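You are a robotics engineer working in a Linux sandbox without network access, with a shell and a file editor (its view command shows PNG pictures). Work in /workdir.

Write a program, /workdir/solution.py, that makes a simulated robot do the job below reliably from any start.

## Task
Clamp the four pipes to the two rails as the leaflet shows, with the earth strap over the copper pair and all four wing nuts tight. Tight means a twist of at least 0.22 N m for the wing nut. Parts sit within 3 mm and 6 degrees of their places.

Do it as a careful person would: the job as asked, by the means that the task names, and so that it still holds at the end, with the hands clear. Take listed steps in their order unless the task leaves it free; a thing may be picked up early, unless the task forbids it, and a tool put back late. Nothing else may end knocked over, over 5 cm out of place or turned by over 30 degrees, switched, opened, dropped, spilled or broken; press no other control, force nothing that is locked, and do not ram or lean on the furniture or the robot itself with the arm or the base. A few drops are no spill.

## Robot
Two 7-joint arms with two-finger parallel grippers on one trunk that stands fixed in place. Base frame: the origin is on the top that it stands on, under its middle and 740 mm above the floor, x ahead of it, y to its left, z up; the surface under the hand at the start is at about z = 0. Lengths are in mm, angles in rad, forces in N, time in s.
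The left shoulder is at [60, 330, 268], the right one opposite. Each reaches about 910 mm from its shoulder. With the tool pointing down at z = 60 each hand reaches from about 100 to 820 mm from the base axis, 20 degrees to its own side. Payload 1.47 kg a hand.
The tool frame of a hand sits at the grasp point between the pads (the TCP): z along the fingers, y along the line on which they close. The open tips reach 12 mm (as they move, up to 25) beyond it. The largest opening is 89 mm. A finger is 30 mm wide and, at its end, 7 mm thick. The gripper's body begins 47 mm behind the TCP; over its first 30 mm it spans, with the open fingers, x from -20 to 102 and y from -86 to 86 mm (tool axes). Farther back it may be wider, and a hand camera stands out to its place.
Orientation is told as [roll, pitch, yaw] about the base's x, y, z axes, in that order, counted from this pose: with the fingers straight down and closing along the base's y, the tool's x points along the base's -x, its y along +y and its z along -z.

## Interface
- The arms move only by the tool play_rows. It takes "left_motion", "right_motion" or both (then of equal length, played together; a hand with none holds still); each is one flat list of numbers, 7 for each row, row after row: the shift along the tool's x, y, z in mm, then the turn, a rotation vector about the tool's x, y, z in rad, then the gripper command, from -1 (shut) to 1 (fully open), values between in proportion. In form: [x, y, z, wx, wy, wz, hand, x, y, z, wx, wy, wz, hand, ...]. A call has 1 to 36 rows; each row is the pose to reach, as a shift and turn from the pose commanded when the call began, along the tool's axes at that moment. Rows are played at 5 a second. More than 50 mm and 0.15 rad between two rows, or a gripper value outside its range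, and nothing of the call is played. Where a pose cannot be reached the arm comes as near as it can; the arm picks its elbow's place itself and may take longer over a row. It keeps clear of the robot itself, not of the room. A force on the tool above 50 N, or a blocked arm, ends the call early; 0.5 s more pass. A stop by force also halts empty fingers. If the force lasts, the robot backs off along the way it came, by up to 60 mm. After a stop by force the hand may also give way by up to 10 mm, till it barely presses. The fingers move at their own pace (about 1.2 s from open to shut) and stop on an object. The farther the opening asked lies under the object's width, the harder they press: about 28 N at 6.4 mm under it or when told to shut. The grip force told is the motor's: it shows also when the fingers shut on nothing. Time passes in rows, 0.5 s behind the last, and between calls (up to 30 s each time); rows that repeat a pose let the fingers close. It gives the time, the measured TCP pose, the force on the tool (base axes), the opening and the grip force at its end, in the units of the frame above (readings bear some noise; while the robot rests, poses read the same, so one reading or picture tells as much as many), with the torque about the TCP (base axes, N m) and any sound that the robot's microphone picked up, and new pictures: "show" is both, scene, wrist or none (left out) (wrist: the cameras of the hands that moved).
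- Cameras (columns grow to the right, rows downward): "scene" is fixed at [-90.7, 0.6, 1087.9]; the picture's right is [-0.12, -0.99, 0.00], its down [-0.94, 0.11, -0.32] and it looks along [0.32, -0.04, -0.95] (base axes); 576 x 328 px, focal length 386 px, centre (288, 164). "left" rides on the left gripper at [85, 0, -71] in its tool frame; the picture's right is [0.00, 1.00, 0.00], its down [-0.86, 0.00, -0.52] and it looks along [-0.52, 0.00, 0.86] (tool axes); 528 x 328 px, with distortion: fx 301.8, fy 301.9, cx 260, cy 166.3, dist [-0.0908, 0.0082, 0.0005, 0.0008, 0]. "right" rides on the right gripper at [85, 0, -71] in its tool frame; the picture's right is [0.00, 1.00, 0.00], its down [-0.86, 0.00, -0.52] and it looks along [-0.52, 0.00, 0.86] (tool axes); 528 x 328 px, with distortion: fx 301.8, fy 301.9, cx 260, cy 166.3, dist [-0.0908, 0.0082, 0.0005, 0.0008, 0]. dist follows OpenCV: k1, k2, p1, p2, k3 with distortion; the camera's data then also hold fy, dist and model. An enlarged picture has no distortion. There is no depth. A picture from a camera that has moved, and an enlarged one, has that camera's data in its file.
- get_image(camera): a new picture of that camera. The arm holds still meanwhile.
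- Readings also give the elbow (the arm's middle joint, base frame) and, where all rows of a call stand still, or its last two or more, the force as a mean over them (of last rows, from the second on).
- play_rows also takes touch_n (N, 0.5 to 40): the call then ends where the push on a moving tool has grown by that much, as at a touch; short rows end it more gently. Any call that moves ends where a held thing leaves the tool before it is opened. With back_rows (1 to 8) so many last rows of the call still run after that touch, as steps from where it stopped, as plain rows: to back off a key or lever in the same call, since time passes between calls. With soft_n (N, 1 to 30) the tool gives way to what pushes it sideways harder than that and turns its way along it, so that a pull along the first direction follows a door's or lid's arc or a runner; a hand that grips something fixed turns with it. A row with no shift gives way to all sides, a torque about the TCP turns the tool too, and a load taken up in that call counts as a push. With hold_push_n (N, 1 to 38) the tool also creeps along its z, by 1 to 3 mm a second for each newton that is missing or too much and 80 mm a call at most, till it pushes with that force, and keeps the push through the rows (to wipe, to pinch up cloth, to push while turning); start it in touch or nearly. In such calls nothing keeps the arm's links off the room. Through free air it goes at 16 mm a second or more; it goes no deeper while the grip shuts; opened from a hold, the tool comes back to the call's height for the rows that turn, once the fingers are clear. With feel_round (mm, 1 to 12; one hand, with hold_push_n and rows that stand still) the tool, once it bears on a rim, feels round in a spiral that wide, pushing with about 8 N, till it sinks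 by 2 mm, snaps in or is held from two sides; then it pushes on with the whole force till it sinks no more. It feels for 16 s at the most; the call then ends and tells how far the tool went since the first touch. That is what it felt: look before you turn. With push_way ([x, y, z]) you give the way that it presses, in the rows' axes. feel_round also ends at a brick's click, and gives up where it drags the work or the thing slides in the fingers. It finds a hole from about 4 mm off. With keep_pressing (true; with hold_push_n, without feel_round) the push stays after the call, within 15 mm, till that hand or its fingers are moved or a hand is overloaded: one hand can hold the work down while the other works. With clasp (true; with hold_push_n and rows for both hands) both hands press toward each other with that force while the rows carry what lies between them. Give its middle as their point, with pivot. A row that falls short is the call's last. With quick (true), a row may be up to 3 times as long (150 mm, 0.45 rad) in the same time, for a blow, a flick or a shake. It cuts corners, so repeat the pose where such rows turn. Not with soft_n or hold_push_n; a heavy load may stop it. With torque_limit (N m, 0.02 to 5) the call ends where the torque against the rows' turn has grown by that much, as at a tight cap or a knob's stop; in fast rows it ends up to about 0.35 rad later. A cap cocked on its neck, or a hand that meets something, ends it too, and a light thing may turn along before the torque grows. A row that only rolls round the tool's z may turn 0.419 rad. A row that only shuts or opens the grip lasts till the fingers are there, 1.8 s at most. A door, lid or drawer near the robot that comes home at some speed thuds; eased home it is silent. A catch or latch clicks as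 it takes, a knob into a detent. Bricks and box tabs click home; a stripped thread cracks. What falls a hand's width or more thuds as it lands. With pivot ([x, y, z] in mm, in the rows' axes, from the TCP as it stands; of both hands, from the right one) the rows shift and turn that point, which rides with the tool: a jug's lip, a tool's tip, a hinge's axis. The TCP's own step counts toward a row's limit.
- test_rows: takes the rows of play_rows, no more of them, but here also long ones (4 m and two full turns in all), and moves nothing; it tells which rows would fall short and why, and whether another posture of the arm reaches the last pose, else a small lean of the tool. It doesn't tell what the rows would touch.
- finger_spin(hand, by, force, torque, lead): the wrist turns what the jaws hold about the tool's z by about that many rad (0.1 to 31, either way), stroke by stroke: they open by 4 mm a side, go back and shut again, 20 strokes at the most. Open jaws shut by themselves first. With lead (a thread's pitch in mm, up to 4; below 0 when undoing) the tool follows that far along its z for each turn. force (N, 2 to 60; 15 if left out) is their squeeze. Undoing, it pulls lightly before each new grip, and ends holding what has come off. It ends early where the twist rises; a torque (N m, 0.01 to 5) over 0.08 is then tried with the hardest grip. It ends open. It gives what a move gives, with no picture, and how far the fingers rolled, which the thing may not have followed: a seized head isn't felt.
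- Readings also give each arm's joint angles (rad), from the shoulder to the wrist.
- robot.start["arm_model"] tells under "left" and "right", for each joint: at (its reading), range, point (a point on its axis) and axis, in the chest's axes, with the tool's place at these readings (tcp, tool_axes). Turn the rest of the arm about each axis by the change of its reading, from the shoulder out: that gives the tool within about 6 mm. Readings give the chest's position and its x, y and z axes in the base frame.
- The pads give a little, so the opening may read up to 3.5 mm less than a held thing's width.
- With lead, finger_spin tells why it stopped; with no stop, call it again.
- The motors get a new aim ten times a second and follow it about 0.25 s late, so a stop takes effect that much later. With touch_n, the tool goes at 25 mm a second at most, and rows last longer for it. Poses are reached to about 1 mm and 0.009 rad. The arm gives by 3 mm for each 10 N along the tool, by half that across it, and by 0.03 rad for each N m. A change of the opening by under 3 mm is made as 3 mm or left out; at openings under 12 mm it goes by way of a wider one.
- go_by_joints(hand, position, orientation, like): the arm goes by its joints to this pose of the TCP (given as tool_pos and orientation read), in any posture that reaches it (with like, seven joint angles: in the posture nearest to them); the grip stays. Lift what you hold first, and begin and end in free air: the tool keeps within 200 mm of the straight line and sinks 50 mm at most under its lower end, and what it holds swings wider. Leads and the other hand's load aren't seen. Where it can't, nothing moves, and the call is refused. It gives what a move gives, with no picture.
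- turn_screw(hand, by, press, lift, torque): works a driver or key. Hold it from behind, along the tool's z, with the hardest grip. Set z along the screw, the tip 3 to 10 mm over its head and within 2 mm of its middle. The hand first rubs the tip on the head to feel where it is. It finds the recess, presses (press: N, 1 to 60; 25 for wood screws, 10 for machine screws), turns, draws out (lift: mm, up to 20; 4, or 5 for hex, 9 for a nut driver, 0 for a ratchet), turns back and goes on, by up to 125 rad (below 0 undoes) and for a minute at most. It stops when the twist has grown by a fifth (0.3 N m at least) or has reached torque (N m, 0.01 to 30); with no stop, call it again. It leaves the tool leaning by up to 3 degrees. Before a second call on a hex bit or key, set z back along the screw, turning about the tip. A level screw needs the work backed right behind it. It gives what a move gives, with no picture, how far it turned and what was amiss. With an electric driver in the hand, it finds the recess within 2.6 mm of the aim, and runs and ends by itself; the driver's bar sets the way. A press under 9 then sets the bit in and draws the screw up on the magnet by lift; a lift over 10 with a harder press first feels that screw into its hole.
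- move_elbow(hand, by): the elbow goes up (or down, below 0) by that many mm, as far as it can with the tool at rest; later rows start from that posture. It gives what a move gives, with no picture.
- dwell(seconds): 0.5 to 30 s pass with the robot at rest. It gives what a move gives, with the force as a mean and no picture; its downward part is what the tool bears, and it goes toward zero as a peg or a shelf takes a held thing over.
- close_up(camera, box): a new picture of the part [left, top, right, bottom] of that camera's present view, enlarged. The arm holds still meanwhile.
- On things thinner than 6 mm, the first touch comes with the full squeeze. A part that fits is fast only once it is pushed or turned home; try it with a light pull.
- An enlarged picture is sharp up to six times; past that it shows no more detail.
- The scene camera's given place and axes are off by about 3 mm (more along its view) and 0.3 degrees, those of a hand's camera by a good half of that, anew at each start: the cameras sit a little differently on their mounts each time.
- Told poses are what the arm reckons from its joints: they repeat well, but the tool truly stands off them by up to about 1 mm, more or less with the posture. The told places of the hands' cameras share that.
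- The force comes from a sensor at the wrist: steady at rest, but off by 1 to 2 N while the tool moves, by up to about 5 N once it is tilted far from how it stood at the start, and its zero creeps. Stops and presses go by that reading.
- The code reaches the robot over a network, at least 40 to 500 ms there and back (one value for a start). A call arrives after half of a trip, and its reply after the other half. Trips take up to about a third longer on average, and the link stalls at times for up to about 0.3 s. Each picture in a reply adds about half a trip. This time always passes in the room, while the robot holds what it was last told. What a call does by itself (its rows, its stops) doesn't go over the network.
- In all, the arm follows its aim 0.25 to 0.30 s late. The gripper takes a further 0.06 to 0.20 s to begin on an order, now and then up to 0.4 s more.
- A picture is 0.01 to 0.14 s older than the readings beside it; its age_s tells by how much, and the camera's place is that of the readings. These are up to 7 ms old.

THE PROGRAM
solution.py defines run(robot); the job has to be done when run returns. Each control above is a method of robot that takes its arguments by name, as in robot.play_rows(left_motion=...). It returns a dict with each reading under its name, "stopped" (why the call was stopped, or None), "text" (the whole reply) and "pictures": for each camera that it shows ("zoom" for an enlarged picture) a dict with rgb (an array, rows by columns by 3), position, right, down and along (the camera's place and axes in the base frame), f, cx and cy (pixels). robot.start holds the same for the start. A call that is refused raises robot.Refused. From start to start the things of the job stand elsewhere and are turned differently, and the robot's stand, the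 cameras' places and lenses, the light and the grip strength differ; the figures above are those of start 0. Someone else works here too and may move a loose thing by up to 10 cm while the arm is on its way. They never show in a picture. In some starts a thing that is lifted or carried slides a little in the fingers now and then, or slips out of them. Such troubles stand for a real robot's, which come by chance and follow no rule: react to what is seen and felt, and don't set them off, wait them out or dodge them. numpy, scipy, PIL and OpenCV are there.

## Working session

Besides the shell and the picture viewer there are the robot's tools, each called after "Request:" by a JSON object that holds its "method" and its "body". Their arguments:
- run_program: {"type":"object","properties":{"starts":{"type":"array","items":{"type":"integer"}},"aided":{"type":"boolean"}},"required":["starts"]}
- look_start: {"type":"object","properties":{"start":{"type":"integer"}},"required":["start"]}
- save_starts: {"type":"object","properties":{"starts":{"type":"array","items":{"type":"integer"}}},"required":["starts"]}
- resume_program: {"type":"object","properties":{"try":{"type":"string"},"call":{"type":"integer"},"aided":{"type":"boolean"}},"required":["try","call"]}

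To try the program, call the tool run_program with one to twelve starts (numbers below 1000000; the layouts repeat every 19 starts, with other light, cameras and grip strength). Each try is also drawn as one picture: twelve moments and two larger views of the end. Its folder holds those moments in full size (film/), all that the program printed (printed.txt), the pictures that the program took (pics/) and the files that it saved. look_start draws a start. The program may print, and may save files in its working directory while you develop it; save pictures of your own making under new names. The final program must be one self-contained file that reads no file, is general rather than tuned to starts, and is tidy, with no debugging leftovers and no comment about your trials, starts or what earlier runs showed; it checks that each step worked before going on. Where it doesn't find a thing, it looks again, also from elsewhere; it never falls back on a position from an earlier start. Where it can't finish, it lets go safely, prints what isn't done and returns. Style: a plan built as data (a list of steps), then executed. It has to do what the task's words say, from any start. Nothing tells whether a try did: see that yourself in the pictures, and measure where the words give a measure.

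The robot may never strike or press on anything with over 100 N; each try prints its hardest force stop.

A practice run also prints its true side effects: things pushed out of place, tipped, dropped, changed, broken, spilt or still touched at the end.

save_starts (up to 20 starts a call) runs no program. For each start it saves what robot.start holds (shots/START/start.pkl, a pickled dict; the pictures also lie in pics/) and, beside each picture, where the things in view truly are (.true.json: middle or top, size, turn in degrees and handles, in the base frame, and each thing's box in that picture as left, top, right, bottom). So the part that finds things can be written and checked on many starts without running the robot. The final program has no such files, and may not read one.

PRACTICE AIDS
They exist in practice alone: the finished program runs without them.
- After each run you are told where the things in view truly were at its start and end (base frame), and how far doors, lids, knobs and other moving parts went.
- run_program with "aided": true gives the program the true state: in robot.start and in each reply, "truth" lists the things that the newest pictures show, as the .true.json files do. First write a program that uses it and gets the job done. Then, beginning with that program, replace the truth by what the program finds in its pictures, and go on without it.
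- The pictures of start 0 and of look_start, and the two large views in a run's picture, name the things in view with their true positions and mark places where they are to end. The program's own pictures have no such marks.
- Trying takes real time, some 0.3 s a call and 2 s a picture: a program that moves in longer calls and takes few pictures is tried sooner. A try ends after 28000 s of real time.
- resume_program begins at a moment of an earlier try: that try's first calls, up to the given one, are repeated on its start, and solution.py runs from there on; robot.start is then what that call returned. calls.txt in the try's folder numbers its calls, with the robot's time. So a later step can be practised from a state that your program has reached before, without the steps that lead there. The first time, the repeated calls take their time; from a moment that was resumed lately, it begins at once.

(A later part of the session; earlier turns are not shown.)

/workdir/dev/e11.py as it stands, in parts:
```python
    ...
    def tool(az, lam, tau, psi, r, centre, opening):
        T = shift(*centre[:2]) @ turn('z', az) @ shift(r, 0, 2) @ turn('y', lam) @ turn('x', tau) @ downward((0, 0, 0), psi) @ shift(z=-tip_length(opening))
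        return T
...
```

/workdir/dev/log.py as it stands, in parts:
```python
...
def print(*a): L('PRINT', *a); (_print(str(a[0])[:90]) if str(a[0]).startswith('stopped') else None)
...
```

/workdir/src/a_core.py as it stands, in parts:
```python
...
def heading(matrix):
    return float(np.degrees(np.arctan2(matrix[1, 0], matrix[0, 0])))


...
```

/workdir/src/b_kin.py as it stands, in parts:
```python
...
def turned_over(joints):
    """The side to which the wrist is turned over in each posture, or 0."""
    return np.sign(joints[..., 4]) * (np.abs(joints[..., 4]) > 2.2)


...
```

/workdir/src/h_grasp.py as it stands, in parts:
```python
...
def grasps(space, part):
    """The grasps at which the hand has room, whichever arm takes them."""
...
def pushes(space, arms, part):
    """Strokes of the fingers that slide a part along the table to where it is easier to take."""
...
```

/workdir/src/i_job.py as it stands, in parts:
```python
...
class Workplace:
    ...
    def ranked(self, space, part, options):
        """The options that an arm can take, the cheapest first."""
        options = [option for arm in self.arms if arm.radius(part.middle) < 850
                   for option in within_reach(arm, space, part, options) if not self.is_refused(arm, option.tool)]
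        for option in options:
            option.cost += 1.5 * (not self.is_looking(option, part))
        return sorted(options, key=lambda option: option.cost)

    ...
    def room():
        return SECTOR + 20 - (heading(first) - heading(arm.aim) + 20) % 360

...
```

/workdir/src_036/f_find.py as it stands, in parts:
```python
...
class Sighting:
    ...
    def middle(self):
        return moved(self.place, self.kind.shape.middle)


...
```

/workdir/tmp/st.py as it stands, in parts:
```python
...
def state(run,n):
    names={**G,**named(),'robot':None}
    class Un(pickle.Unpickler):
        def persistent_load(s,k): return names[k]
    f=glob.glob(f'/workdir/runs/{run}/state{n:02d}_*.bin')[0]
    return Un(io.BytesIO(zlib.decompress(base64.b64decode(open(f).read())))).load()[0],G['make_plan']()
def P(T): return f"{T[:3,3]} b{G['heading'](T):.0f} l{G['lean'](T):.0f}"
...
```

```bash
cd /workdir; cat src/e_vision.py src/f_find.py; sed -n 1,95p src/d_shapes.py
```

```text
# ---------------------------------------------------------------------------------------------
# Fitting shapes to the edges in pictures
# ---------------------------------------------------------------------------------------------


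def sample(image, pixels):
    flat = pixels.reshape(-1, pixels.shape[-2], 2).astype(np.float32)
    values = cv2.remap(image, flat, None, cv2.INTER_LINEAR, borderMode=cv2.BORDER_CONSTANT)
    return values.reshape(pixels.shape[:-1] + image.shape[2:])


def edge_tensor(picture):
    """Products of the slopes across and down, summed over brightness and two colour differences."""
    if not hasattr(picture, 'tensor'):
        red, green, blue = np.moveaxis(np.sqrt(picture.rgb.astype(np.float32) + 8) * 20, 2, 0)
        layers = np.dstack([cv2.GaussianBlur((red + green + blue) / 3, (0, 0), 0.8),
                            cv2.GaussianBlur(np.dstack([1.6 * (red - green), 1.2 * (blue - green)]), (0, 0), 1.2)])
        across, down = (cv2.Scharr(layers, cv2.CV_32F, *order) / 32 for order in ((1, 0), (0, 1)))
        picture.tensor = np.dstack([(across ** 2).sum(2), (across * down).sum(2), (down ** 2).sum(2)])
        picture.grain = max(0.6, float(np.sqrt(np.quantile(picture.tensor[..., 0] + picture.tensor[..., 2], 0.3))))
    return picture.tensor


def edge_strength(tensor, normals):
    """The slope along the normals, less what speaks for an edge that runs another way."""
    x, y = normals[..., 0], normals[..., 1]
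    along = tensor[..., 0] * x * x + 2 * tensor[..., 1] * x * y + tensor[..., 2] * y * y
    return np.sqrt(np.maximum(along, 0)) - 0.7 * np.sqrt(np.maximum(tensor[..., 0] + tensor[..., 2] - along, 0))


def image_normals(picture, points, tangents):
    along = unit(picture.pixels(points + 0.2 * tangents) - picture.pixels(points))
    return np.stack([-along[..., 1], along[..., 0]], -1)


def fingers(picture):
    return fingers_shape(round(picture.opening, 1)), picture.tool


@lru_cache(8)
def fingers_shape(opening):
    tip = tip_length(opening)
    return Shape([loft([rectangle(span(16), (side * (opening / 2 - 0.3), side * (opening / 2 + thick)), z)
                        for thick, z in ((8, tip + 0.7), (16, tip - 45), (45, tip - 46), (45, -60))], DARK)
                  for side in (1, -1)], 100)


def outline(picture, shape, place, others=()):
    """The shape's edge points that show in the picture: places, tangents and weights."""
    keep = shape.facing(moved(inverse(place), picture.eye))
    points, tangents = moved(place, shape.points[keep]), shape.tangents[keep] @ place[:3, :3].T
    pixels = np.clip(np.round(picture.pixels(points)), 0, picture.size - 1).astype(int)
    shown = picture.contains(pixels, 3) & ~shape.hides(shape.draw(picture, place), place, points, pixels)
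    for blocker, where in (fingers(picture), *others):
        shown &= ~blocker.hides(picture.cover(blocker, where), where, points, pixels)
    seen_length = np.linalg.norm(np.cross(tangents, unit(points - picture.eye)), axis=1)
    return points[shown], tangents[shown], (shape.weights[keep] * seen_length)[shown]


@dataclass
class Matches:
    """For each outline point: the gap (mm) to the best edge near it, that gap's direction, and its weight."""
    points: np.ndarray
    gaps: np.ndarray
    ways: np.ndarray
    votes: np.ndarray
    borne: float
    length: float

    def slopes(self, frame):
        """How the gaps close as the points shift along and turn about the frame's axes."""
        return np.c_[self.ways @ frame[:3, :3], np.cross(self.points - frame[:3, 3], self.ways) @ frame[:3, :3]]


def match_edges(picture, shape, place, reach, others=()):
    points, tangents, weights = outline(picture, shape, place, others)
    if len(points) < 6:
        return Matches(np.zeros((0, 3)), np.zeros(0), np.zeros((0, 3)), np.zeros(0), 0.0, 0.0)
    normals, pixels, local = image_normals(picture, points, tangents), picture.pixels(points), picture.local(points)
    scale = picture.focal / local[:, 2]
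    radius = max(2.0, reach * float(np.median(scale)))
    steps = np.arange(-np.ceil(radius) - 1, np.ceil(radius) + 2)
    tensor = sample(edge_tensor(picture), pixels[:, None] + steps[:, None] * normals[:, None])
    strength = edge_strength(tensor, normals[:, None])
    before, at, after = strength[:, :-2], strength[:, 1:-1], strength[:, 2:]
    trust = np.where((at >= before) & (at > after), np.maximum(at - picture.grain, 0), 0)
    trust = trust / (trust + 2.5 * picture.grain)
    best = np.arange(len(points)), np.argmax(trust * np.exp(-0.7 * (steps[1:-1] / radius) ** 2), 1)
    bend = 2 * at[best] - before[best] - after[best] + 1e-6
    gaps = steps[1:-1][best[1]] + np.clip(0.5 * (after[best] - before[best]) / bend, -0.5, 0.5)
    ways = np.c_[normals, -(normals * local[:, :2]).sum(1) / local[:, 2]] @ picture.camera[:3, :3].T
    votes = weights * trust[best] / (1 + (2.5 * gaps / radius) ** 2) * (scale / radius) ** 2
    borne = weights * np.minimum(1, 2 * trust[best]) * (np.abs(gaps) < 0.75 * radius)
    return Matches(points, gaps / scale, ways, votes, borne.sum(), weights.sum())


def stiffness(slack):
    return 1 / np.r_[slack[:3], np.radians(slack[3:])] ** 2


def improve(state, springs, slopes, matches):
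    """One least-squares step for a state that springs pull toward zero."""
    slopes = np.concatenate(slopes)
    gaps, votes = np.concatenate([m.gaps for m in matches]), np.concatenate([m.votes for m in matches])
    return state + np.linalg.solve(slopes.T @ (slopes * votes[:, None]) + np.diag(springs),
                                   slopes.T @ (gaps * votes) - springs * state)


def support(matches):
    return sum(m.borne for m in matches) / (sum(m.length for m in matches) + 1e-9)


def fit(pictures, shape, place, slack, reach=4.0, axes=np.eye(3), others=()):
    """Move the shape onto the pictures' edges; slack tells how far it may shift and turn in these axes.

    Gives the pose and the share of its outline that edges bear out.
    """
    frame, state, start = pose(moved(place, shape.middle), axes), np.zeros(6), place
    for window in np.geomspace(reach, 0.4, 7):
        matches = [match_edges(picture, shape, place, window, others) for picture in pictures]
        here = pose(moved(place, shape.middle), axes)
        state = improve(state, stiffness(slack), [m.slopes(here) for m in matches], matches)
        place = frame @ nudge(state) @ inverse(frame) @ start
    return place, support(matches)


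def calibrate(pictures, shape, place):
    """How a camera sits on its mount, and the shape's pose, from pictures taken from several sides."""
    state, start = np.zeros(12), place
    springs = np.r_[stiffness((20, 20, 0.1, 0.02, 0.02, 5)), stiffness((0.3, 0.3, 0.3, 0.04, 0.04, 0.04))]
    for window in np.geomspace(4, 0.5, 10):
        for picture in pictures:
            picture.camera = picture.told @ nudge(state[6:])
        matches = [match_edges(picture, shape, place, window) for picture in pictures]
        slopes = [np.c_[m.slopes(place), -m.slopes(picture.camera)] for m, picture in zip(matches, pictures)]
        state = improve(state, springs, slopes, matches)
        place = start @ nudge(state[:6])
    return nudge(state[6:]), place, support(matches)


def find_stud_end(picture, tip):
    """The middle of the flat end of a stud near this point, and the share of its rim that shows."""
    offsets = np.array([(x, y, 0) for x, y in product(np.arange(-3.5, 3.51, 0.125), repeat=2)])
    tensor, trusts = edge_tensor(picture), []
    for radius, z in ((3.15, 0), (4, -0.9)):
        rim = circle(radius, 0, 0, z)
        normals = image_normals(picture, tip + rim, np.cross(rim, (0, 0, 1)) / radius)
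        strength = edge_strength(sample(tensor, picture.pixels(tip + offsets[:, None] + rim)), normals).clip(0)
        trusts.append((strength / (strength + 4 * picture.grain)).mean(1))
    best = np.argmax(trusts[0] + 0.4 * trusts[1])
    return tip + offsets[best], trusts[0][best]
# ---------------------------------------------------------------------------------------------
# Finding things
# ---------------------------------------------------------------------------------------------


def colours(picture):
    """The paint that each pixel shows, and its brightness beside that of the mat around it."""
    if not hasattr(picture, 'paints'):
        red, green, blue = np.moveaxis(np.log(cv2.GaussianBlur(picture.rgb.astype(np.float32), (0, 0), 1) + 6), 2, 0)
        warm, cool = red - green, blue - green
        likely = (0.6 * warm + 0.4 * cool < -0.085) & (np.abs(warm + 0.22) < 0.15) & (np.abs(cool + 0.08) < 0.13)
        if likely.mean() > 0.05:
            warm, cool = warm - np.median(warm[likely]) - 0.21, cool - np.median(cool[likely]) - 0.08
        near = cv2.GaussianBlur(cv2.resize(np.dstack([green * likely, likely]).astype(np.float32), None,
                                           fx=0.125, fy=0.125, interpolation=cv2.INTER_AREA), (0, 0), 4)
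        overall = np.median(green[likely] if likely.any() else green)
        picture.brightness = green - cv2.resize((near[..., 0] + 0.01 * overall) / (near[..., 1] + 0.01), picture.size)
        needed = np.interp(picture.brightness, (-0.45, -0.2, 0.2, 0.4, 0.6), (0.1, 0.075, 0.075, 0.11, 0.2))
        picture.paints = np.select(
            [(cool > 0.22) & (warm < -0.08), (warm > 0.65) & (cool > -0.24), (cool < -0.6) & (warm < 0.15),
             (warm > 0.08) & (cool < -0.2), -0.6 * warm - 0.4 * cool > needed, picture.brightness < -0.15],
            [BLUE, RED, YELLOW, COPPER, MAT, DARK], METAL).astype(np.uint8)
    return picture.paints


def grown(mask, pixels):
    size = 2 * int(round(abs(pixels))) + 1
    change = cv2.dilate if pixels > 0 else cv2.erode
    return change(mask.astype(np.uint8), cv2.getStructuringElement(cv2.MORPH_ELLIPSE, (size, size))) > 0


def edge_distances(picture):
    """For eight directions, the distance from each pixel to the nearest edge that faces that way."""
    if not hasattr(picture, 'distances'):
        xx, xy, yy = np.moveaxis(edge_tensor(picture), 2, 0)
        angle, size = 0.5 * np.arctan2(2 * xy, xx - yy), np.minimum(np.sqrt(xx + yy) / picture.grain, 300) * 100
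        edges = cv2.Canny((size * np.cos(angle)).astype(np.int16), (size * np.sin(angle)).astype(np.int16),
                          250, 450, L2gradient=True) > 0
        picture.distances = np.array([
            cv2.distanceTransform((~(edges & (np.abs(np.sin(angle - i * np.pi / 8)) < 0.36))).astype(np.uint8),
                                  cv2.DIST_L2, 3) for i in range(8)])
    return picture.distances


def search(picture, shape, places, radius, count=2):
    """Slide the poses over the table by up to radius; the few that lie best on the picture's edges."""
    places, maps = np.array(places), edge_distances(picture)
    shown = shape.facing(moved(np.linalg.inv(places), picture.eye[None])[:, 0]) * shape.weights
    total = np.cumsum(shown, 1)
    picks = np.array([np.searchsorted(row, (np.arange(70) + 0.5) / 70 * row[-1]) for row in total])
    points = moved(places, shape.points[picks])
    normals = image_normals(picture, points, shape.tangents[picks] @ places[:, :3, :3].transpose(0, 2, 1))
    sectors = np.round(np.arctan2(normals[..., 1], normals[..., 0]) * 8 / np.pi).astype(int) % 8
    middles = moved(places, shape.middle[None])[:, 0]
    scale = picture.focal / picture.local(middles)[:, 2].mean()
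    step = max(1.0, shape.radius / 30, 1 / scale)
    offsets = np.array([(x, y, 0) for x, y in product(np.arange(-radius, radius + 0.01, step), repeat=2)])
    slides = picture.pixels(middles[:, None] + offsets) - picture.pixels(middles)[:, None]
    pixels = np.clip(picture.pixels(points)[:, None] + slides[:, :, None] + 0.5, 0, picture.size - 1).astype(np.int32)
    scores = np.maximum(0, 1 - maps[sectors[:, None], pixels[..., 1], pixels[..., 0]] / (2.2 * step * scale)).mean(2)
    best = []
    for _ in range(count):
        i, j = np.unravel_index(scores.argmax(), scores.shape)
        best.append(shift(*offsets[j]) @ places[i])
        scores[np.einsum('nij,ij->n', places[:, :3, :3], places[i, :3, :3]) > 2.9] = -1
    return best


def likeness(picture, shape, place, others=()):
    """How well the colours inside and around the shape's outline agree with it, from 0 to 1."""
    paints, faces = colours(picture), shape.draw(picture, place)
    scale = picture.focal / picture.local(moved(place, shape.middle))[2]
    known = np.zeros(faces.shape, bool)
    for other in (fingers(picture), *others):
        known |= picture.cover(*other) >= 0
    inside = grown(faces >= 0, -max(1, 0.7 * scale)) & (picture.cover(*fingers(picture)) < 0)
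    around = grown(faces >= 0, 2 + 4 * scale) & ~grown(faces >= 0, 2 + scale) & ~known
    if not inside.any():
        return 0.0
    credit = np.eye(8)
    credit[METAL, [DARK, MAT]], credit[DARK, [METAL, MAT]], credit[BLUE, DARK] = (0.5, 0.3), (0.4, 0.3), 0.3
    credit[OTHER, [DARK, METAL]], credit[YELLOW, MAT] = 1, 1
    normals, ray = shape.normals @ place[:3, :3].T, unit(moved(place, shape.middle) - picture.eye)
    mirrors_mat = (shape.paints == METAL) & (ray[2] - 2 * (normals @ ray) * normals[:, 2] < -0.1)
    credits = np.where(mirrors_mat[:, None], np.maximum(credit[METAL], 0.9 * np.isin(range(8), (MAT, DARK))),
                       credit[shape.paints])
    spill = np.isin(paints[around], shape.paints).sum() / (around.sum() + 20)
    framed = picture.contains(picture.pixels(moved(place, shape.points)), 2).mean()
    return float(credits[faces[inside], paints[inside]].mean() * (1 - spill) * framed)


SURE, DOUBTFUL = 0.55, 0.3


@dataclass(eq=False)
class Sighting:
    kind: Kind
    place: np.ndarray
    quality: float

    @property
    def middle(self):
        return moved(self.place, self.kind.shape.middle)


def sight(picture, kind, spot, radius, rests, others=()):
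    """The best match of a kind whose anchor lies near the spot, which is a point on the ground."""
    anchor = kind.shape.middle if kind.anchor is None else kind.anchor
    found = []
    for index in rests:
        rest = kind.resting(index)
        rest = shift(*-moved(rest, anchor)[:2]) @ rest
        yaws = np.arange(0, 360, np.clip(200 / kind.shape.radius, 2, 8))
        if kind.anchor is None and abs(rest[2, 2]) > 0.99:
            yaws = yaws[yaws < 180]
        for start in search(picture, kind.shape, [shift(*spot) @ turn('z', yaw) @ rest for yaw in yaws], radius):
            place, borne = fit([picture], kind.shape, start, (5, 5, 0.3, 0.3, 0.3, 5), 2.0, others=others)
            found.append(Sighting(kind, place, borne * likeness(picture, kind.shape, place, others)))
    return max(found, key=lambda sighting: sighting.quality)


def patches(picture, paint, others):
    """Pixel and area (mm2) of each patch of that paint which lies free and isn't one of the other things."""
    paints = colours(picture)
    known, mask = np.zeros(paints.shape, bool), paints == paint
    for shape, place in others:
        covered = picture.cover(shape, place) >= 0
        known |= covered
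        if paint in shape.paints or (paint in (DARK, METAL) and shape is not RACK):
            mask &= ~grown(covered, 1)
    mask = grown(grown(mask, -1), 1)
    count, labels, boxes, middles = cv2.connectedComponentsWithStats(mask.astype(np.uint8))
    for i in range(1, count):
        ray = picture.rays(middles[i])
        if ray[2] > -0.3 or boxes[i, 4] < 12:
            continue
        size = (12 - picture.eye[2]) / ray[2] / picture.focal
        around = grown(labels == i, 12 / size) & ~grown(labels == i, 4 / size)
        if ((paints == MAT) | known)[around].mean() > 0.3:
            yield middles[i], boxes[i, 4] * size ** 2 / -ray[2]


class TopView:
    """What the pictures show of the table, as seen from straight above."""
    CELL, CORNER, CELLS = 4, np.array([-120, -1100]), (225, 550)

    def __init__(self, pictures, known=()):
        self.shares, self.brightness = np.zeros((*self.CELLS, 8), np.float32), np.zeros(self.CELLS, np.float32)
        self.bare = np.zeros(self.CELLS, bool)
        for picture in pictures:
            self.add(picture, known)

    def add(self, picture, known):
        rows, columns = np.indices(self.CELLS)
        points = np.dstack([rows * self.CELL + self.CORNER[0], columns * self.CELL + self.CORNER[1], 0 * rows])
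        pixels = np.round(picture.pixels(points)).astype(int)
        seen = picture.contains(pixels) & (picture.local(points)[..., 2] > 0)
        u, v = pixels[seen].T
        weight = unit(picture.eye - points[seen])[:, 2] ** 12
        self.shares[rows[seen], columns[seen], colours(picture)[v, u]] += weight
        self.brightness[seen] += weight * picture.brightness[v, u]
        covered = sum((picture.cover(*thing) >= 0 for thing in picture.shown(known)), colours(picture) == MAT)
        self.bare[seen] |= covered[v, u]

    def clutter(self, tallest):
        """Heights to reckon with where the mat didn't show: the wider a patch, the taller the thing may be."""
        strange = grown(grown(grown((self.shares.sum(2) > 0) & ~self.bare, -1), 4), -3)
        strange[:(130 - self.CORNER[0]) // self.CELL] = False
        depth = cv2.distanceTransform(strange.astype(np.uint8), cv2.DIST_L2, 3) * self.CELL
        return np.minimum(tallest, 20 + 3 * depth) * strange

    def match(self, pattern, yaws):
        """The pose at which a pattern scores most; its entries are (layer, xs, ys, weight) of rectangles."""
        total = self.shares.sum(2) + 1e-6
        layers = {'mat': self.bare, 'wood': self.shares[..., COPPER] / total, 'bright': self.brightness / total,
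                  'grey': (self.shares[..., DARK] + self.shares[..., METAL]) / total}
        best = -np.inf, None
        for yaw in yaws:
            kernels = {name: np.zeros((121, 121), np.float32) for name, *_ in pattern}
            for name, xs, ys, weight in pattern:
                corners = moved(turn('z', yaw), rectangle(xs, ys, 0))[:, 1::-1] / self.CELL + 60
                patch = cv2.fillPoly(np.zeros((121, 121), np.float32), [np.round(corners).astype(np.int32)], 1)
                kernels[name] += patch * weight / patch.sum()
            score = sum(cv2.filter2D(layers[name].astype(np.float32), -1, kernel, borderType=cv2.BORDER_CONSTANT)
                        for name, kernel in kernels.items())
            cell = np.array(np.unravel_index(score.argmax(), score.shape))
            if score.max() > best[0]:
                best = score.max(), shift(*(cell * self.CELL + self.CORNER)) @ turn('z', yaw)
        return best[1]


def surround(half_x, half_y, weight):
    return [('mat', xs, ys, weight / 4) for xs, ys in (
        ((half_x + 4, half_x + 20), span(half_y)), ((-half_x - 20, -half_x - 4), span(half_y)),
        (span(half_x), (half_y + 4, half_y + 20)), (span(half_x), (-half_y - 20, -half_y - 4)))]


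PLATE_PATTERN = [('grey', span(92), span(146), 1), ('mat', span(92), span(146), -1), *surround(95, 150, 1),
                 ('bright', span(35), span(130), -1), *(('bright', span(16, x), span(125), 0.5) for x in RAILS)]
RACK_PATTERN = [('wood', span(73), span(116), 1.5), ('mat', span(73), span(116), -2), *surround(75, 118, 3)]
LEAFLET_PATTERN = [('mat', (4, 50), span(205), -1), ('bright', (4, 50), span(205), 1), ('grey', (4, 50), span(205), 0.5),
                   ('mat', (-25, -4), span(205), 1), ('mat', (0, 30), (216, 236), 0.4), ('mat', (0, 30), (-236, -216), 0.4)]


def find_fixture(pictures, shape, guess):
    """Refine the rough pose of a big thing that stands on the table."""
    pictures = sorted(pictures, key=lambda picture: -outline(picture, shape, guess)[2].sum())[:4]
    starts = search(pictures[0], shape, [guess @ turn('z', yaw) for yaw in np.arange(-6, 6.1, 1.5)], 20, 1)
    return max((fit(pictures, shape, start, (20, 20, 0.1, 0.01, 0.01, 10), 8) for start in (guess, *starts)),
               key=lambda result: result[1])


def spot_parts(picture, kinds, others, every_rest=False):
    """Sightings of these kinds, at most one for each patch of colour."""
    found = []
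    for paint in (YELLOW, RED, METAL, BLUE, DARK, COPPER):
        tried = [kind for kind in kinds if paint == kind.patch[0] or (every_rest and paint in kind.shape.paints)]
        for pixel, area in patches(picture, paint, others) if tried else ():
            if any(picture.cover(s.kind.shape, s.place)[int(pixel[1]), int(pixel[0])] >= 0
                   for s in found if s.quality > SURE):
                continue
            options = []
            for kind in tried:
                usual = paint == kind.patch[0] and kind.patch[1] < area < kind.patch[2]
                if usual or (every_rest and kind.patch[1] / 3 < area < kind.patch[2] * 1.5):
                    spot = picture.at_height(pixel, 0.7 * kind.shape.high[2] + 4 * (kind is WASTE_PIPE))
                    rests = range(len(kind.rests)) if every_rest else (0,)
                    options.append(sight(picture, kind, (*spot[:2], kind.ground), 14, rests, others))
            found += sorted(options, key=lambda sighting: -sighting.quality)[:1]
    return found


def vanished(picture, part):
    """Whether the picture shows the bare mat where the part was."""
    if not picture.contains(picture.pixels(part.middle), 10):
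        return False
    drawn = part.kind.shape.draw(picture, part.place) >= 0
    return drawn.any() and (colours(picture)[drawn] == MAT).mean() > 0.75


def settled(kind, place):
    """The pose in which a part comes to rest on the table when it is let go in this one."""
    rest = max(map(kind.resting, range(len(kind.rests))), key=lambda rest: rest[2, :3] @ place[2, :3])
    if rest[2, :3] @ place[2, :3] < 0.8:
        return place
    spin = place[:3, :3] @ rest[:3, :3].T
    yaw = np.degrees(np.arctan2(spin[1, 0] - spin[0, 1], spin[0, 0] + spin[1, 1]))
    return shift(*moved(place, kind.shape.middle)[:2]) @ turn('z', yaw) @ rest


# ---------------------------------------------------------------------------------------------
# Shapes of the things
# ---------------------------------------------------------------------------------------------

MAT, BLUE, DARK, METAL, COPPER, YELLOW, RED, OTHER = range(8)


@dataclass
class Solid:
    faces: list
    paint: int
    outlined: bool = True


def loft(rings, paint, outlined=True):
    """The closed body through equally long rings of corners."""
    rings = np.array(rings, float)
    faces = [rings[0][::-1], rings[-1]]
    for low, high in zip(rings, rings[1:]):
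        faces += [np.array([low[i - 1], low[i], high[i], high[i - 1]]) for i in range(len(low))]
    if sum(face[0] @ area_vector(face) for face in faces) < 0:
        faces = [face[::-1] for face in faces]
    return Solid(faces, paint, outlined)


def area_vector(face):
    return np.cross(face, np.roll(face, -1, 0)).sum(0) / 2


def prism(outline, width, paint):
    """An outline in x and z, drawn out along y."""
    return loft([[(x, y, z) for x, z in outline] for y in (-width / 2, width / 2)], paint)


def rectangle(xs, ys, z):
    return np.array([(xs[0], ys[0], z), (xs[1], ys[0], z), (xs[1], ys[1], z), (xs[0], ys[1], z)], float)


def block(xs, ys, zs, paint, outlined=True):
    return loft([rectangle(xs, ys, z) for z in zs], paint, outlined)


def circle(radius, x, y, z):
    angles = np.arange(24) * np.pi / 12
    return np.c_[x + radius * np.cos(angles), y + radius * np.sin(angles), np.full(24, z)]


def lathe(profile, paint, place=np.eye(4)):
    return loft([moved(place, circle(radius, 0, 0, z)) for radius, z in profile], paint)


def mark(outline):
    """A flat outline on a face, such as the rim of a hole."""
    return Solid([outline], OTHER)


def span(half, middle=0.0):
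    return middle - half, middle + half


class Shape:
    """Faces of a body, and points along every edge that can show in a picture."""

    def __init__(self, solids, spacing):
        bodies = [solid for solid in solids if len(solid.faces) > 1]
        faces = [face for solid in bodies for face in solid.faces]
        self.paints = np.array([solid.paint for solid in bodies for _ in solid.faces])
        self.corners = np.concatenate(faces)
        self.cuts = np.cumsum([0] + [len(face) for face in faces])
        self.normals = unit(np.array([area_vector(face) for face in faces]))
        self.middles = np.array([face.mean(0) for face in faces])
        self.low, self.high = self.corners.min(0), self.corners.max(0)
        self.middle, self.radius = (self.low + self.high) / 2, np.linalg.norm(self.high - self.low) / 2
        samples = [sample for solid in solids if solid.outlined for sample in self.edge_samples(solid, spacing)]
        self.points, self.tangents, self.sides, self.sharp, self.weights = map(np.array, zip(*samples))

    @staticmethod
    def edge_samples(solid, spacing):
        owners = {}
        for face in solid.faces:
            for start, end in zip(face, np.roll(face, -1, 0)):
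                owners[(*start, *end)] = unit(area_vector(face))
        for key, first in owners.items():
            start, end, twin = np.array(key[:3]), np.array(key[3:]), key[3:] + key[:3]
            second = owners.get(twin, first)
            sharp = twin not in owners or first @ second < 0.8
            if (twin in owners and twin < key) or not (sharp or np.cross(first, second) @ (end - start) > 0):
                continue
            length = np.linalg.norm(end - start)
            count = int(np.ceil(length / spacing))
            for i in range(count):
                yield start + (end - start) * (i + 0.5) / count, unit(end - start), (first, second), sharp, length / count

    def facing(self, eyes):
        """Which edge points show from eyes (in the shape's axes), if nothing lies in between."""
```

```bash
cd /workdir/tmp; cat t_why.py; cat sim.py | head -60; sed -i 's/    return Un(io.BytesIO(zlib.decompress(base64.b64decode(open(f).read())))).load()\[0\],G\[.make_plan.\]()/    pl=Un(io.BytesIO(zlib.decompress(base64.b64decode(open(f).read())))).load()[0]; pl.arms[1].other,pl.arms[0].other=pl.arms\n    return pl,G["make_plan"]()/' st.py; cat > t1.py <<'E'
from st import *
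place,plan=state('046_start0',20)
part=min(place.room.loose,key=lambda p:np.linalg.norm(p.middle[:2]-(29,-238))); print(part.middle,heading(part.place),part.place[:3,2])
space=place.room.space(without=part)
op=pushes(space,place.arms,part); print(len(op))
R=place.ranked(space,part,op)
for g in R[:25]: print(g.arm.side,g.grip.width,P(g.tool),'z',g.tool[:3,2].round(2).tolist(),g.push,f'{g.cost:.1f}',turned_over(g.posture))
R=place.ranked(space,part,grasps(space,part))
for g in R[:8]: print(g.arm.side,g.grip.width,P(g.tool),f'{g.cost:.1f}',turned_over(g.posture))
E
python3 t1.py
```

```text
from st import *
import sys,collections
def why(place,part,opts):
    space=place.room.space(without=part)
    for arm in place.arms:
        c=collections.Counter(); ok=[]
        for o in opts:
            op=o.grip.opening; T=o.tool[None]
            def test(T,m=0,h=0.5):
                if not space.headroom(T,finger_points(op,op),m)[0]>h: return 'finger'
                if not space.fits_hand(T,op,m,h)[0]: return 'body'
                q,r=arm.chain.postures(T)
                if not r[0]: return 'ik'
                if not space.fits_links(arm.chain,q)[0]: return 'links'
                if self_gaps(arm.chain,q,op)[0]<-3: return 'self'
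            r=test(T) or next(('back' for b in (12,30,55) if not space.fits_hand(T@shift(z=-b),op,0,0.5)[0]),None)
            if not r:
                r=test(look_pose(o.tool,part.kind.shape,part.place)[None],6,8); r=r and 'look '+r
            if not r and o.held is None:
                r=test((shift(*o.push)@o.tool)[None]); r=r and 'end '+r
            c[o.grip.width,r]+=1
            if not r: ok.append(o)
        print(arm.side,dict(c))
        for o in sorted(ok,key=lambda o:o.cost)[:3]: print('    ',o.grip.width,P(o.tool),round(o.cost,1),np.round(o.push))
if __name__=='__main__':
  for s,xy in ((15,(231,-392)),(6,(404,-255))):
    place,plan=layout(s); part=min(place.room.loose,key=lambda p:np.linalg.norm(p.middle[:2]-xy))
    space=place.room.space(without=part)
    print(s,part.middle,heading(part.place)); why(place,part,grasps(space,part)); why(place,part,pushes(space,place.arms,part))
"""offline walk through the plan of a layout"""
from st import *
import sys,time
def ini(k): return k.name[0]+k.name.split()[-1][:3]
def handle(place,step,part,tag):
    for n in range(7):
        t=time.time(); g=place.best_grasp(step,part)
        if g is None: print('   NONE',tag,ini(part.kind),part.middle[:2].round()); return False
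        kind='push' if g.held is None else 'direct' if g.direct else 'relay'
        if g.cost>7 and not (part.kind is NUT and g.cost<11 and kind=='relay') or kind=='push' or tag: print('  ',tag,ini(part.kind),part.middle[:2].round(),kind,g.arm.side[0],'w',g.grip.width,f'b{heading(g.tool):.0f} l{lean(g.tool):.0f} c{g.cost:.1f}',np.round(g.push[:2]) if kind=='push' else '')
        if kind=='direct': return True
        if kind=='push':
            part.place=shift(*(np.array(g.push)-12*unit(np.array(g.push))))@part.place; place.detours['push']+=1
            if tag: return True
            continue
        g.arm.load=Load(part.kind,g.held,g.grip); g.arm.aim=raised(g.tool,60); place.room.loose.remove(part)
        ways=[tool for _,tool in ways_down(g.arm.load,g.tool@g.held)]
        tool=next((t for way in ways for t in set_down_poses(g.arm,place.room.space(),way,place.user_of(step))[:1]),None)
        g.arm.load=None; g.arm.aim=g.arm.parking
        if tool is None: print('   NO ROOM'); return False
        part.place=settled(part.kind,tool@g.held); place.room.loose.append(part); place.detours['relay']+=not tag
        if tag: return True
    print('   LOOP',step.name); return False
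for s in map(int,sys.argv[1:]):
    place,plan=layout(s); print('==',s,place.room.fixtures[-1][1][:2,3].round(),[a.side for a in place.plates],flush=True)
    for kind in set(place.kinds):
        for p in sorted((p for p in place.room.loose if p.kind is kind),key=lambda p:-p.quality)[place.wanted(kind):]: place.room.loose.remove(p)
    for step in plan:
        place.detours=Counter()
        if step.kind is None:
            for _ in range(12):
                o=[(place.best_grasp(step,p),p) for p in place.room.loose if hemmed_in(place,p)]
                o=[(g.cost,p) for g,p in o if g]
                if not o: break
                handle(place,step,min(o,key=lambda x:x[0])[1],'room')
        elif step.fetch:
            o=[(place.best_grasp(step,p),p) for p in place.room.loose if p.kind is step.kind]
            if not o: print('   MISSING',step.name); continue
            part=min(o,key=lambda x:x[0].cost if x[0] else 99)[1]
            handle(place,step,part,'')
            if part in place.room.loose: place.room.loose.remove(part)
            part.place=place.room.fixtures[-1][1]@step.seat; place.room.mounted.append(part)
    sys.stdout.flush()
[  29.8 -236.     6.8] 114.72955396041208 [ 0.9  0.4 -0.2]
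206
right 0 [  -2.9 -247.6   31.1] b106 l33 z [0.41, -0.36, -0.84] [177.1  81.6   0. ] 23.8 -0.0
right 15 [  -0.9 -226.8   32.5] b-5 l47 z [-0.25, -0.69, -0.68] [194.2 -17.9   0. ] 28.0 0.0
right 15 [  -0.9 -226.8   32.5] b175 l47 z [-0.25, -0.69, -0.68] [194.2 -17.9   0. ] 28.2 0.0
right 0 [   2.4 -216.7   29.6] b70 l45 z [-0.24, -0.66, -0.71] [182.9 -67.6   0. ] 30.3 0.0
right 15 [   0.3 -218.1   29.4] b160 l45 z [-0.24, -0.66, -0.71] [182.9 -67.6   0. ] 30.5 0.0
right 15 [   0.3 -218.1   29.4] b-20 l45 z [-0.24, -0.66, -0.71] [182.9 -67.6   0. ] 30.6 0.0
right 15 [   2.5 -219.1   32.5] b-20 l47 z [-0.42, -0.6, -0.68] [182.9 -67.6   0. ] 31.4 0.0
left 15 [   2.5 -219.1   32.5] b160 l47 z [-0.42, -0.6, -0.68] [182.9 -67.6   0. ] 31.4 -0.0
right 15 [   2.5 -219.1   32.5] b160 l47 z [-0.42, -0.6, -0.68] [182.9 -67.6   0. ] 31.5 0.0
right 0 [  65.8 -226.7   31.1] b108 l33 z [-0.14, -0.53, -0.84] [-192.2  -33.     0. ] 31.6 0.0
right 15 [   1.4 -226.1   33.4] b-5 l52 z [-0.42, -0.67, -0.61] [174.3 -16.1   0. ] 32.1 0.0
left 15 [   1.4 -226.1   33.4] b175 l52 z [-0.42, -0.67, -0.61] [174.3 -16.1   0. ] 32.1 -0.0
right 15 [   1.4 -226.1   33.4] b175 l52 z [-0.42, -0.67, -0.61] [174.3 -16.1   0. ] 32.5 0.0
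left 15 [   5.  -219.1   33.4] b-20 l52 z [-0.58, -0.54, -0.61] [182.9 -67.6   0. ] 33.8 0.0
right 15 [   5.  -219.1   33.4] b-20 l52 z [-0.58, -0.54, -0.61] [182.9 -67.6   0. ] 33.8 0.0
right 15 [   5.  -219.1   33.4] b160 l52 z [-0.58, -0.54, -0.61] [182.9 -67.6   0. ] 34.1 0.0
left 15 [   5.  -219.1   33.4] b160 l52 z [-0.58, -0.54, -0.61] [182.9 -67.6   0. ] 34.7 0.0
right 15 [  50.8 -210.3   32.5] b40 l47 z [0.59, -0.43, -0.68] [-150.  -124.6    0. ] 35.6 -0.0
right 15 [  51.6 -223.3   34.3] b-155 l41 z [0.6, -0.27, -0.75] [-177.1  -81.6    0. ] 37.0 -0.0
right 15 [  51.6 -223.3   34.3] b25 l41 z [0.6, -0.27, -0.75] [-177.1  -81.6    0. ] 37.5 -0.0
right 15 [  48.5 -211.1   33.4] b-140 l52 z [0.72, -0.32, -0.61] [-150.  -124.6    0. ] 37.8 -0.0
right 15 [  48.5 -211.1   33.4] b40 l52 z [0.72, -0.32, -0.61] [-150.  -124.6    0. ] 38.2 -0.0
right 31.7 [  18.6 -228.2   29.1] b157 l45 14.6 -0.0
```

```bash
cd /workdir && ls && wc -l src/*.py && ls runs | tail -30
```

```text
dev
pics
runs
shots
solution.py
src
src_033
src_036
start0
tmp
    96 src/a_core.py
    78 src/b_kin.py
   183 src/c_arm.py
   224 src/d_shapes.py
   151 src/e_vision.py
   250 src/f_find.py
   241 src/g_room.py
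   250 src/h_grasp.py
   605 src/i_job.py
    98 src/j_plan.py
  2176 total
038_start10
038_start11
038_start2
038_start3
038_start4
038_start5
038_start6
038_start7
038_start8
038_start9
039_start1
040_start7
041_start8
042_start0
042_start2
042_start3
042_start4
042_start6
042_start7
043_start0
044_start0
045_start0
046_start0
046_start10
046_start4
046_start6
046_start8
046_start9
047_start6
048_start6
```

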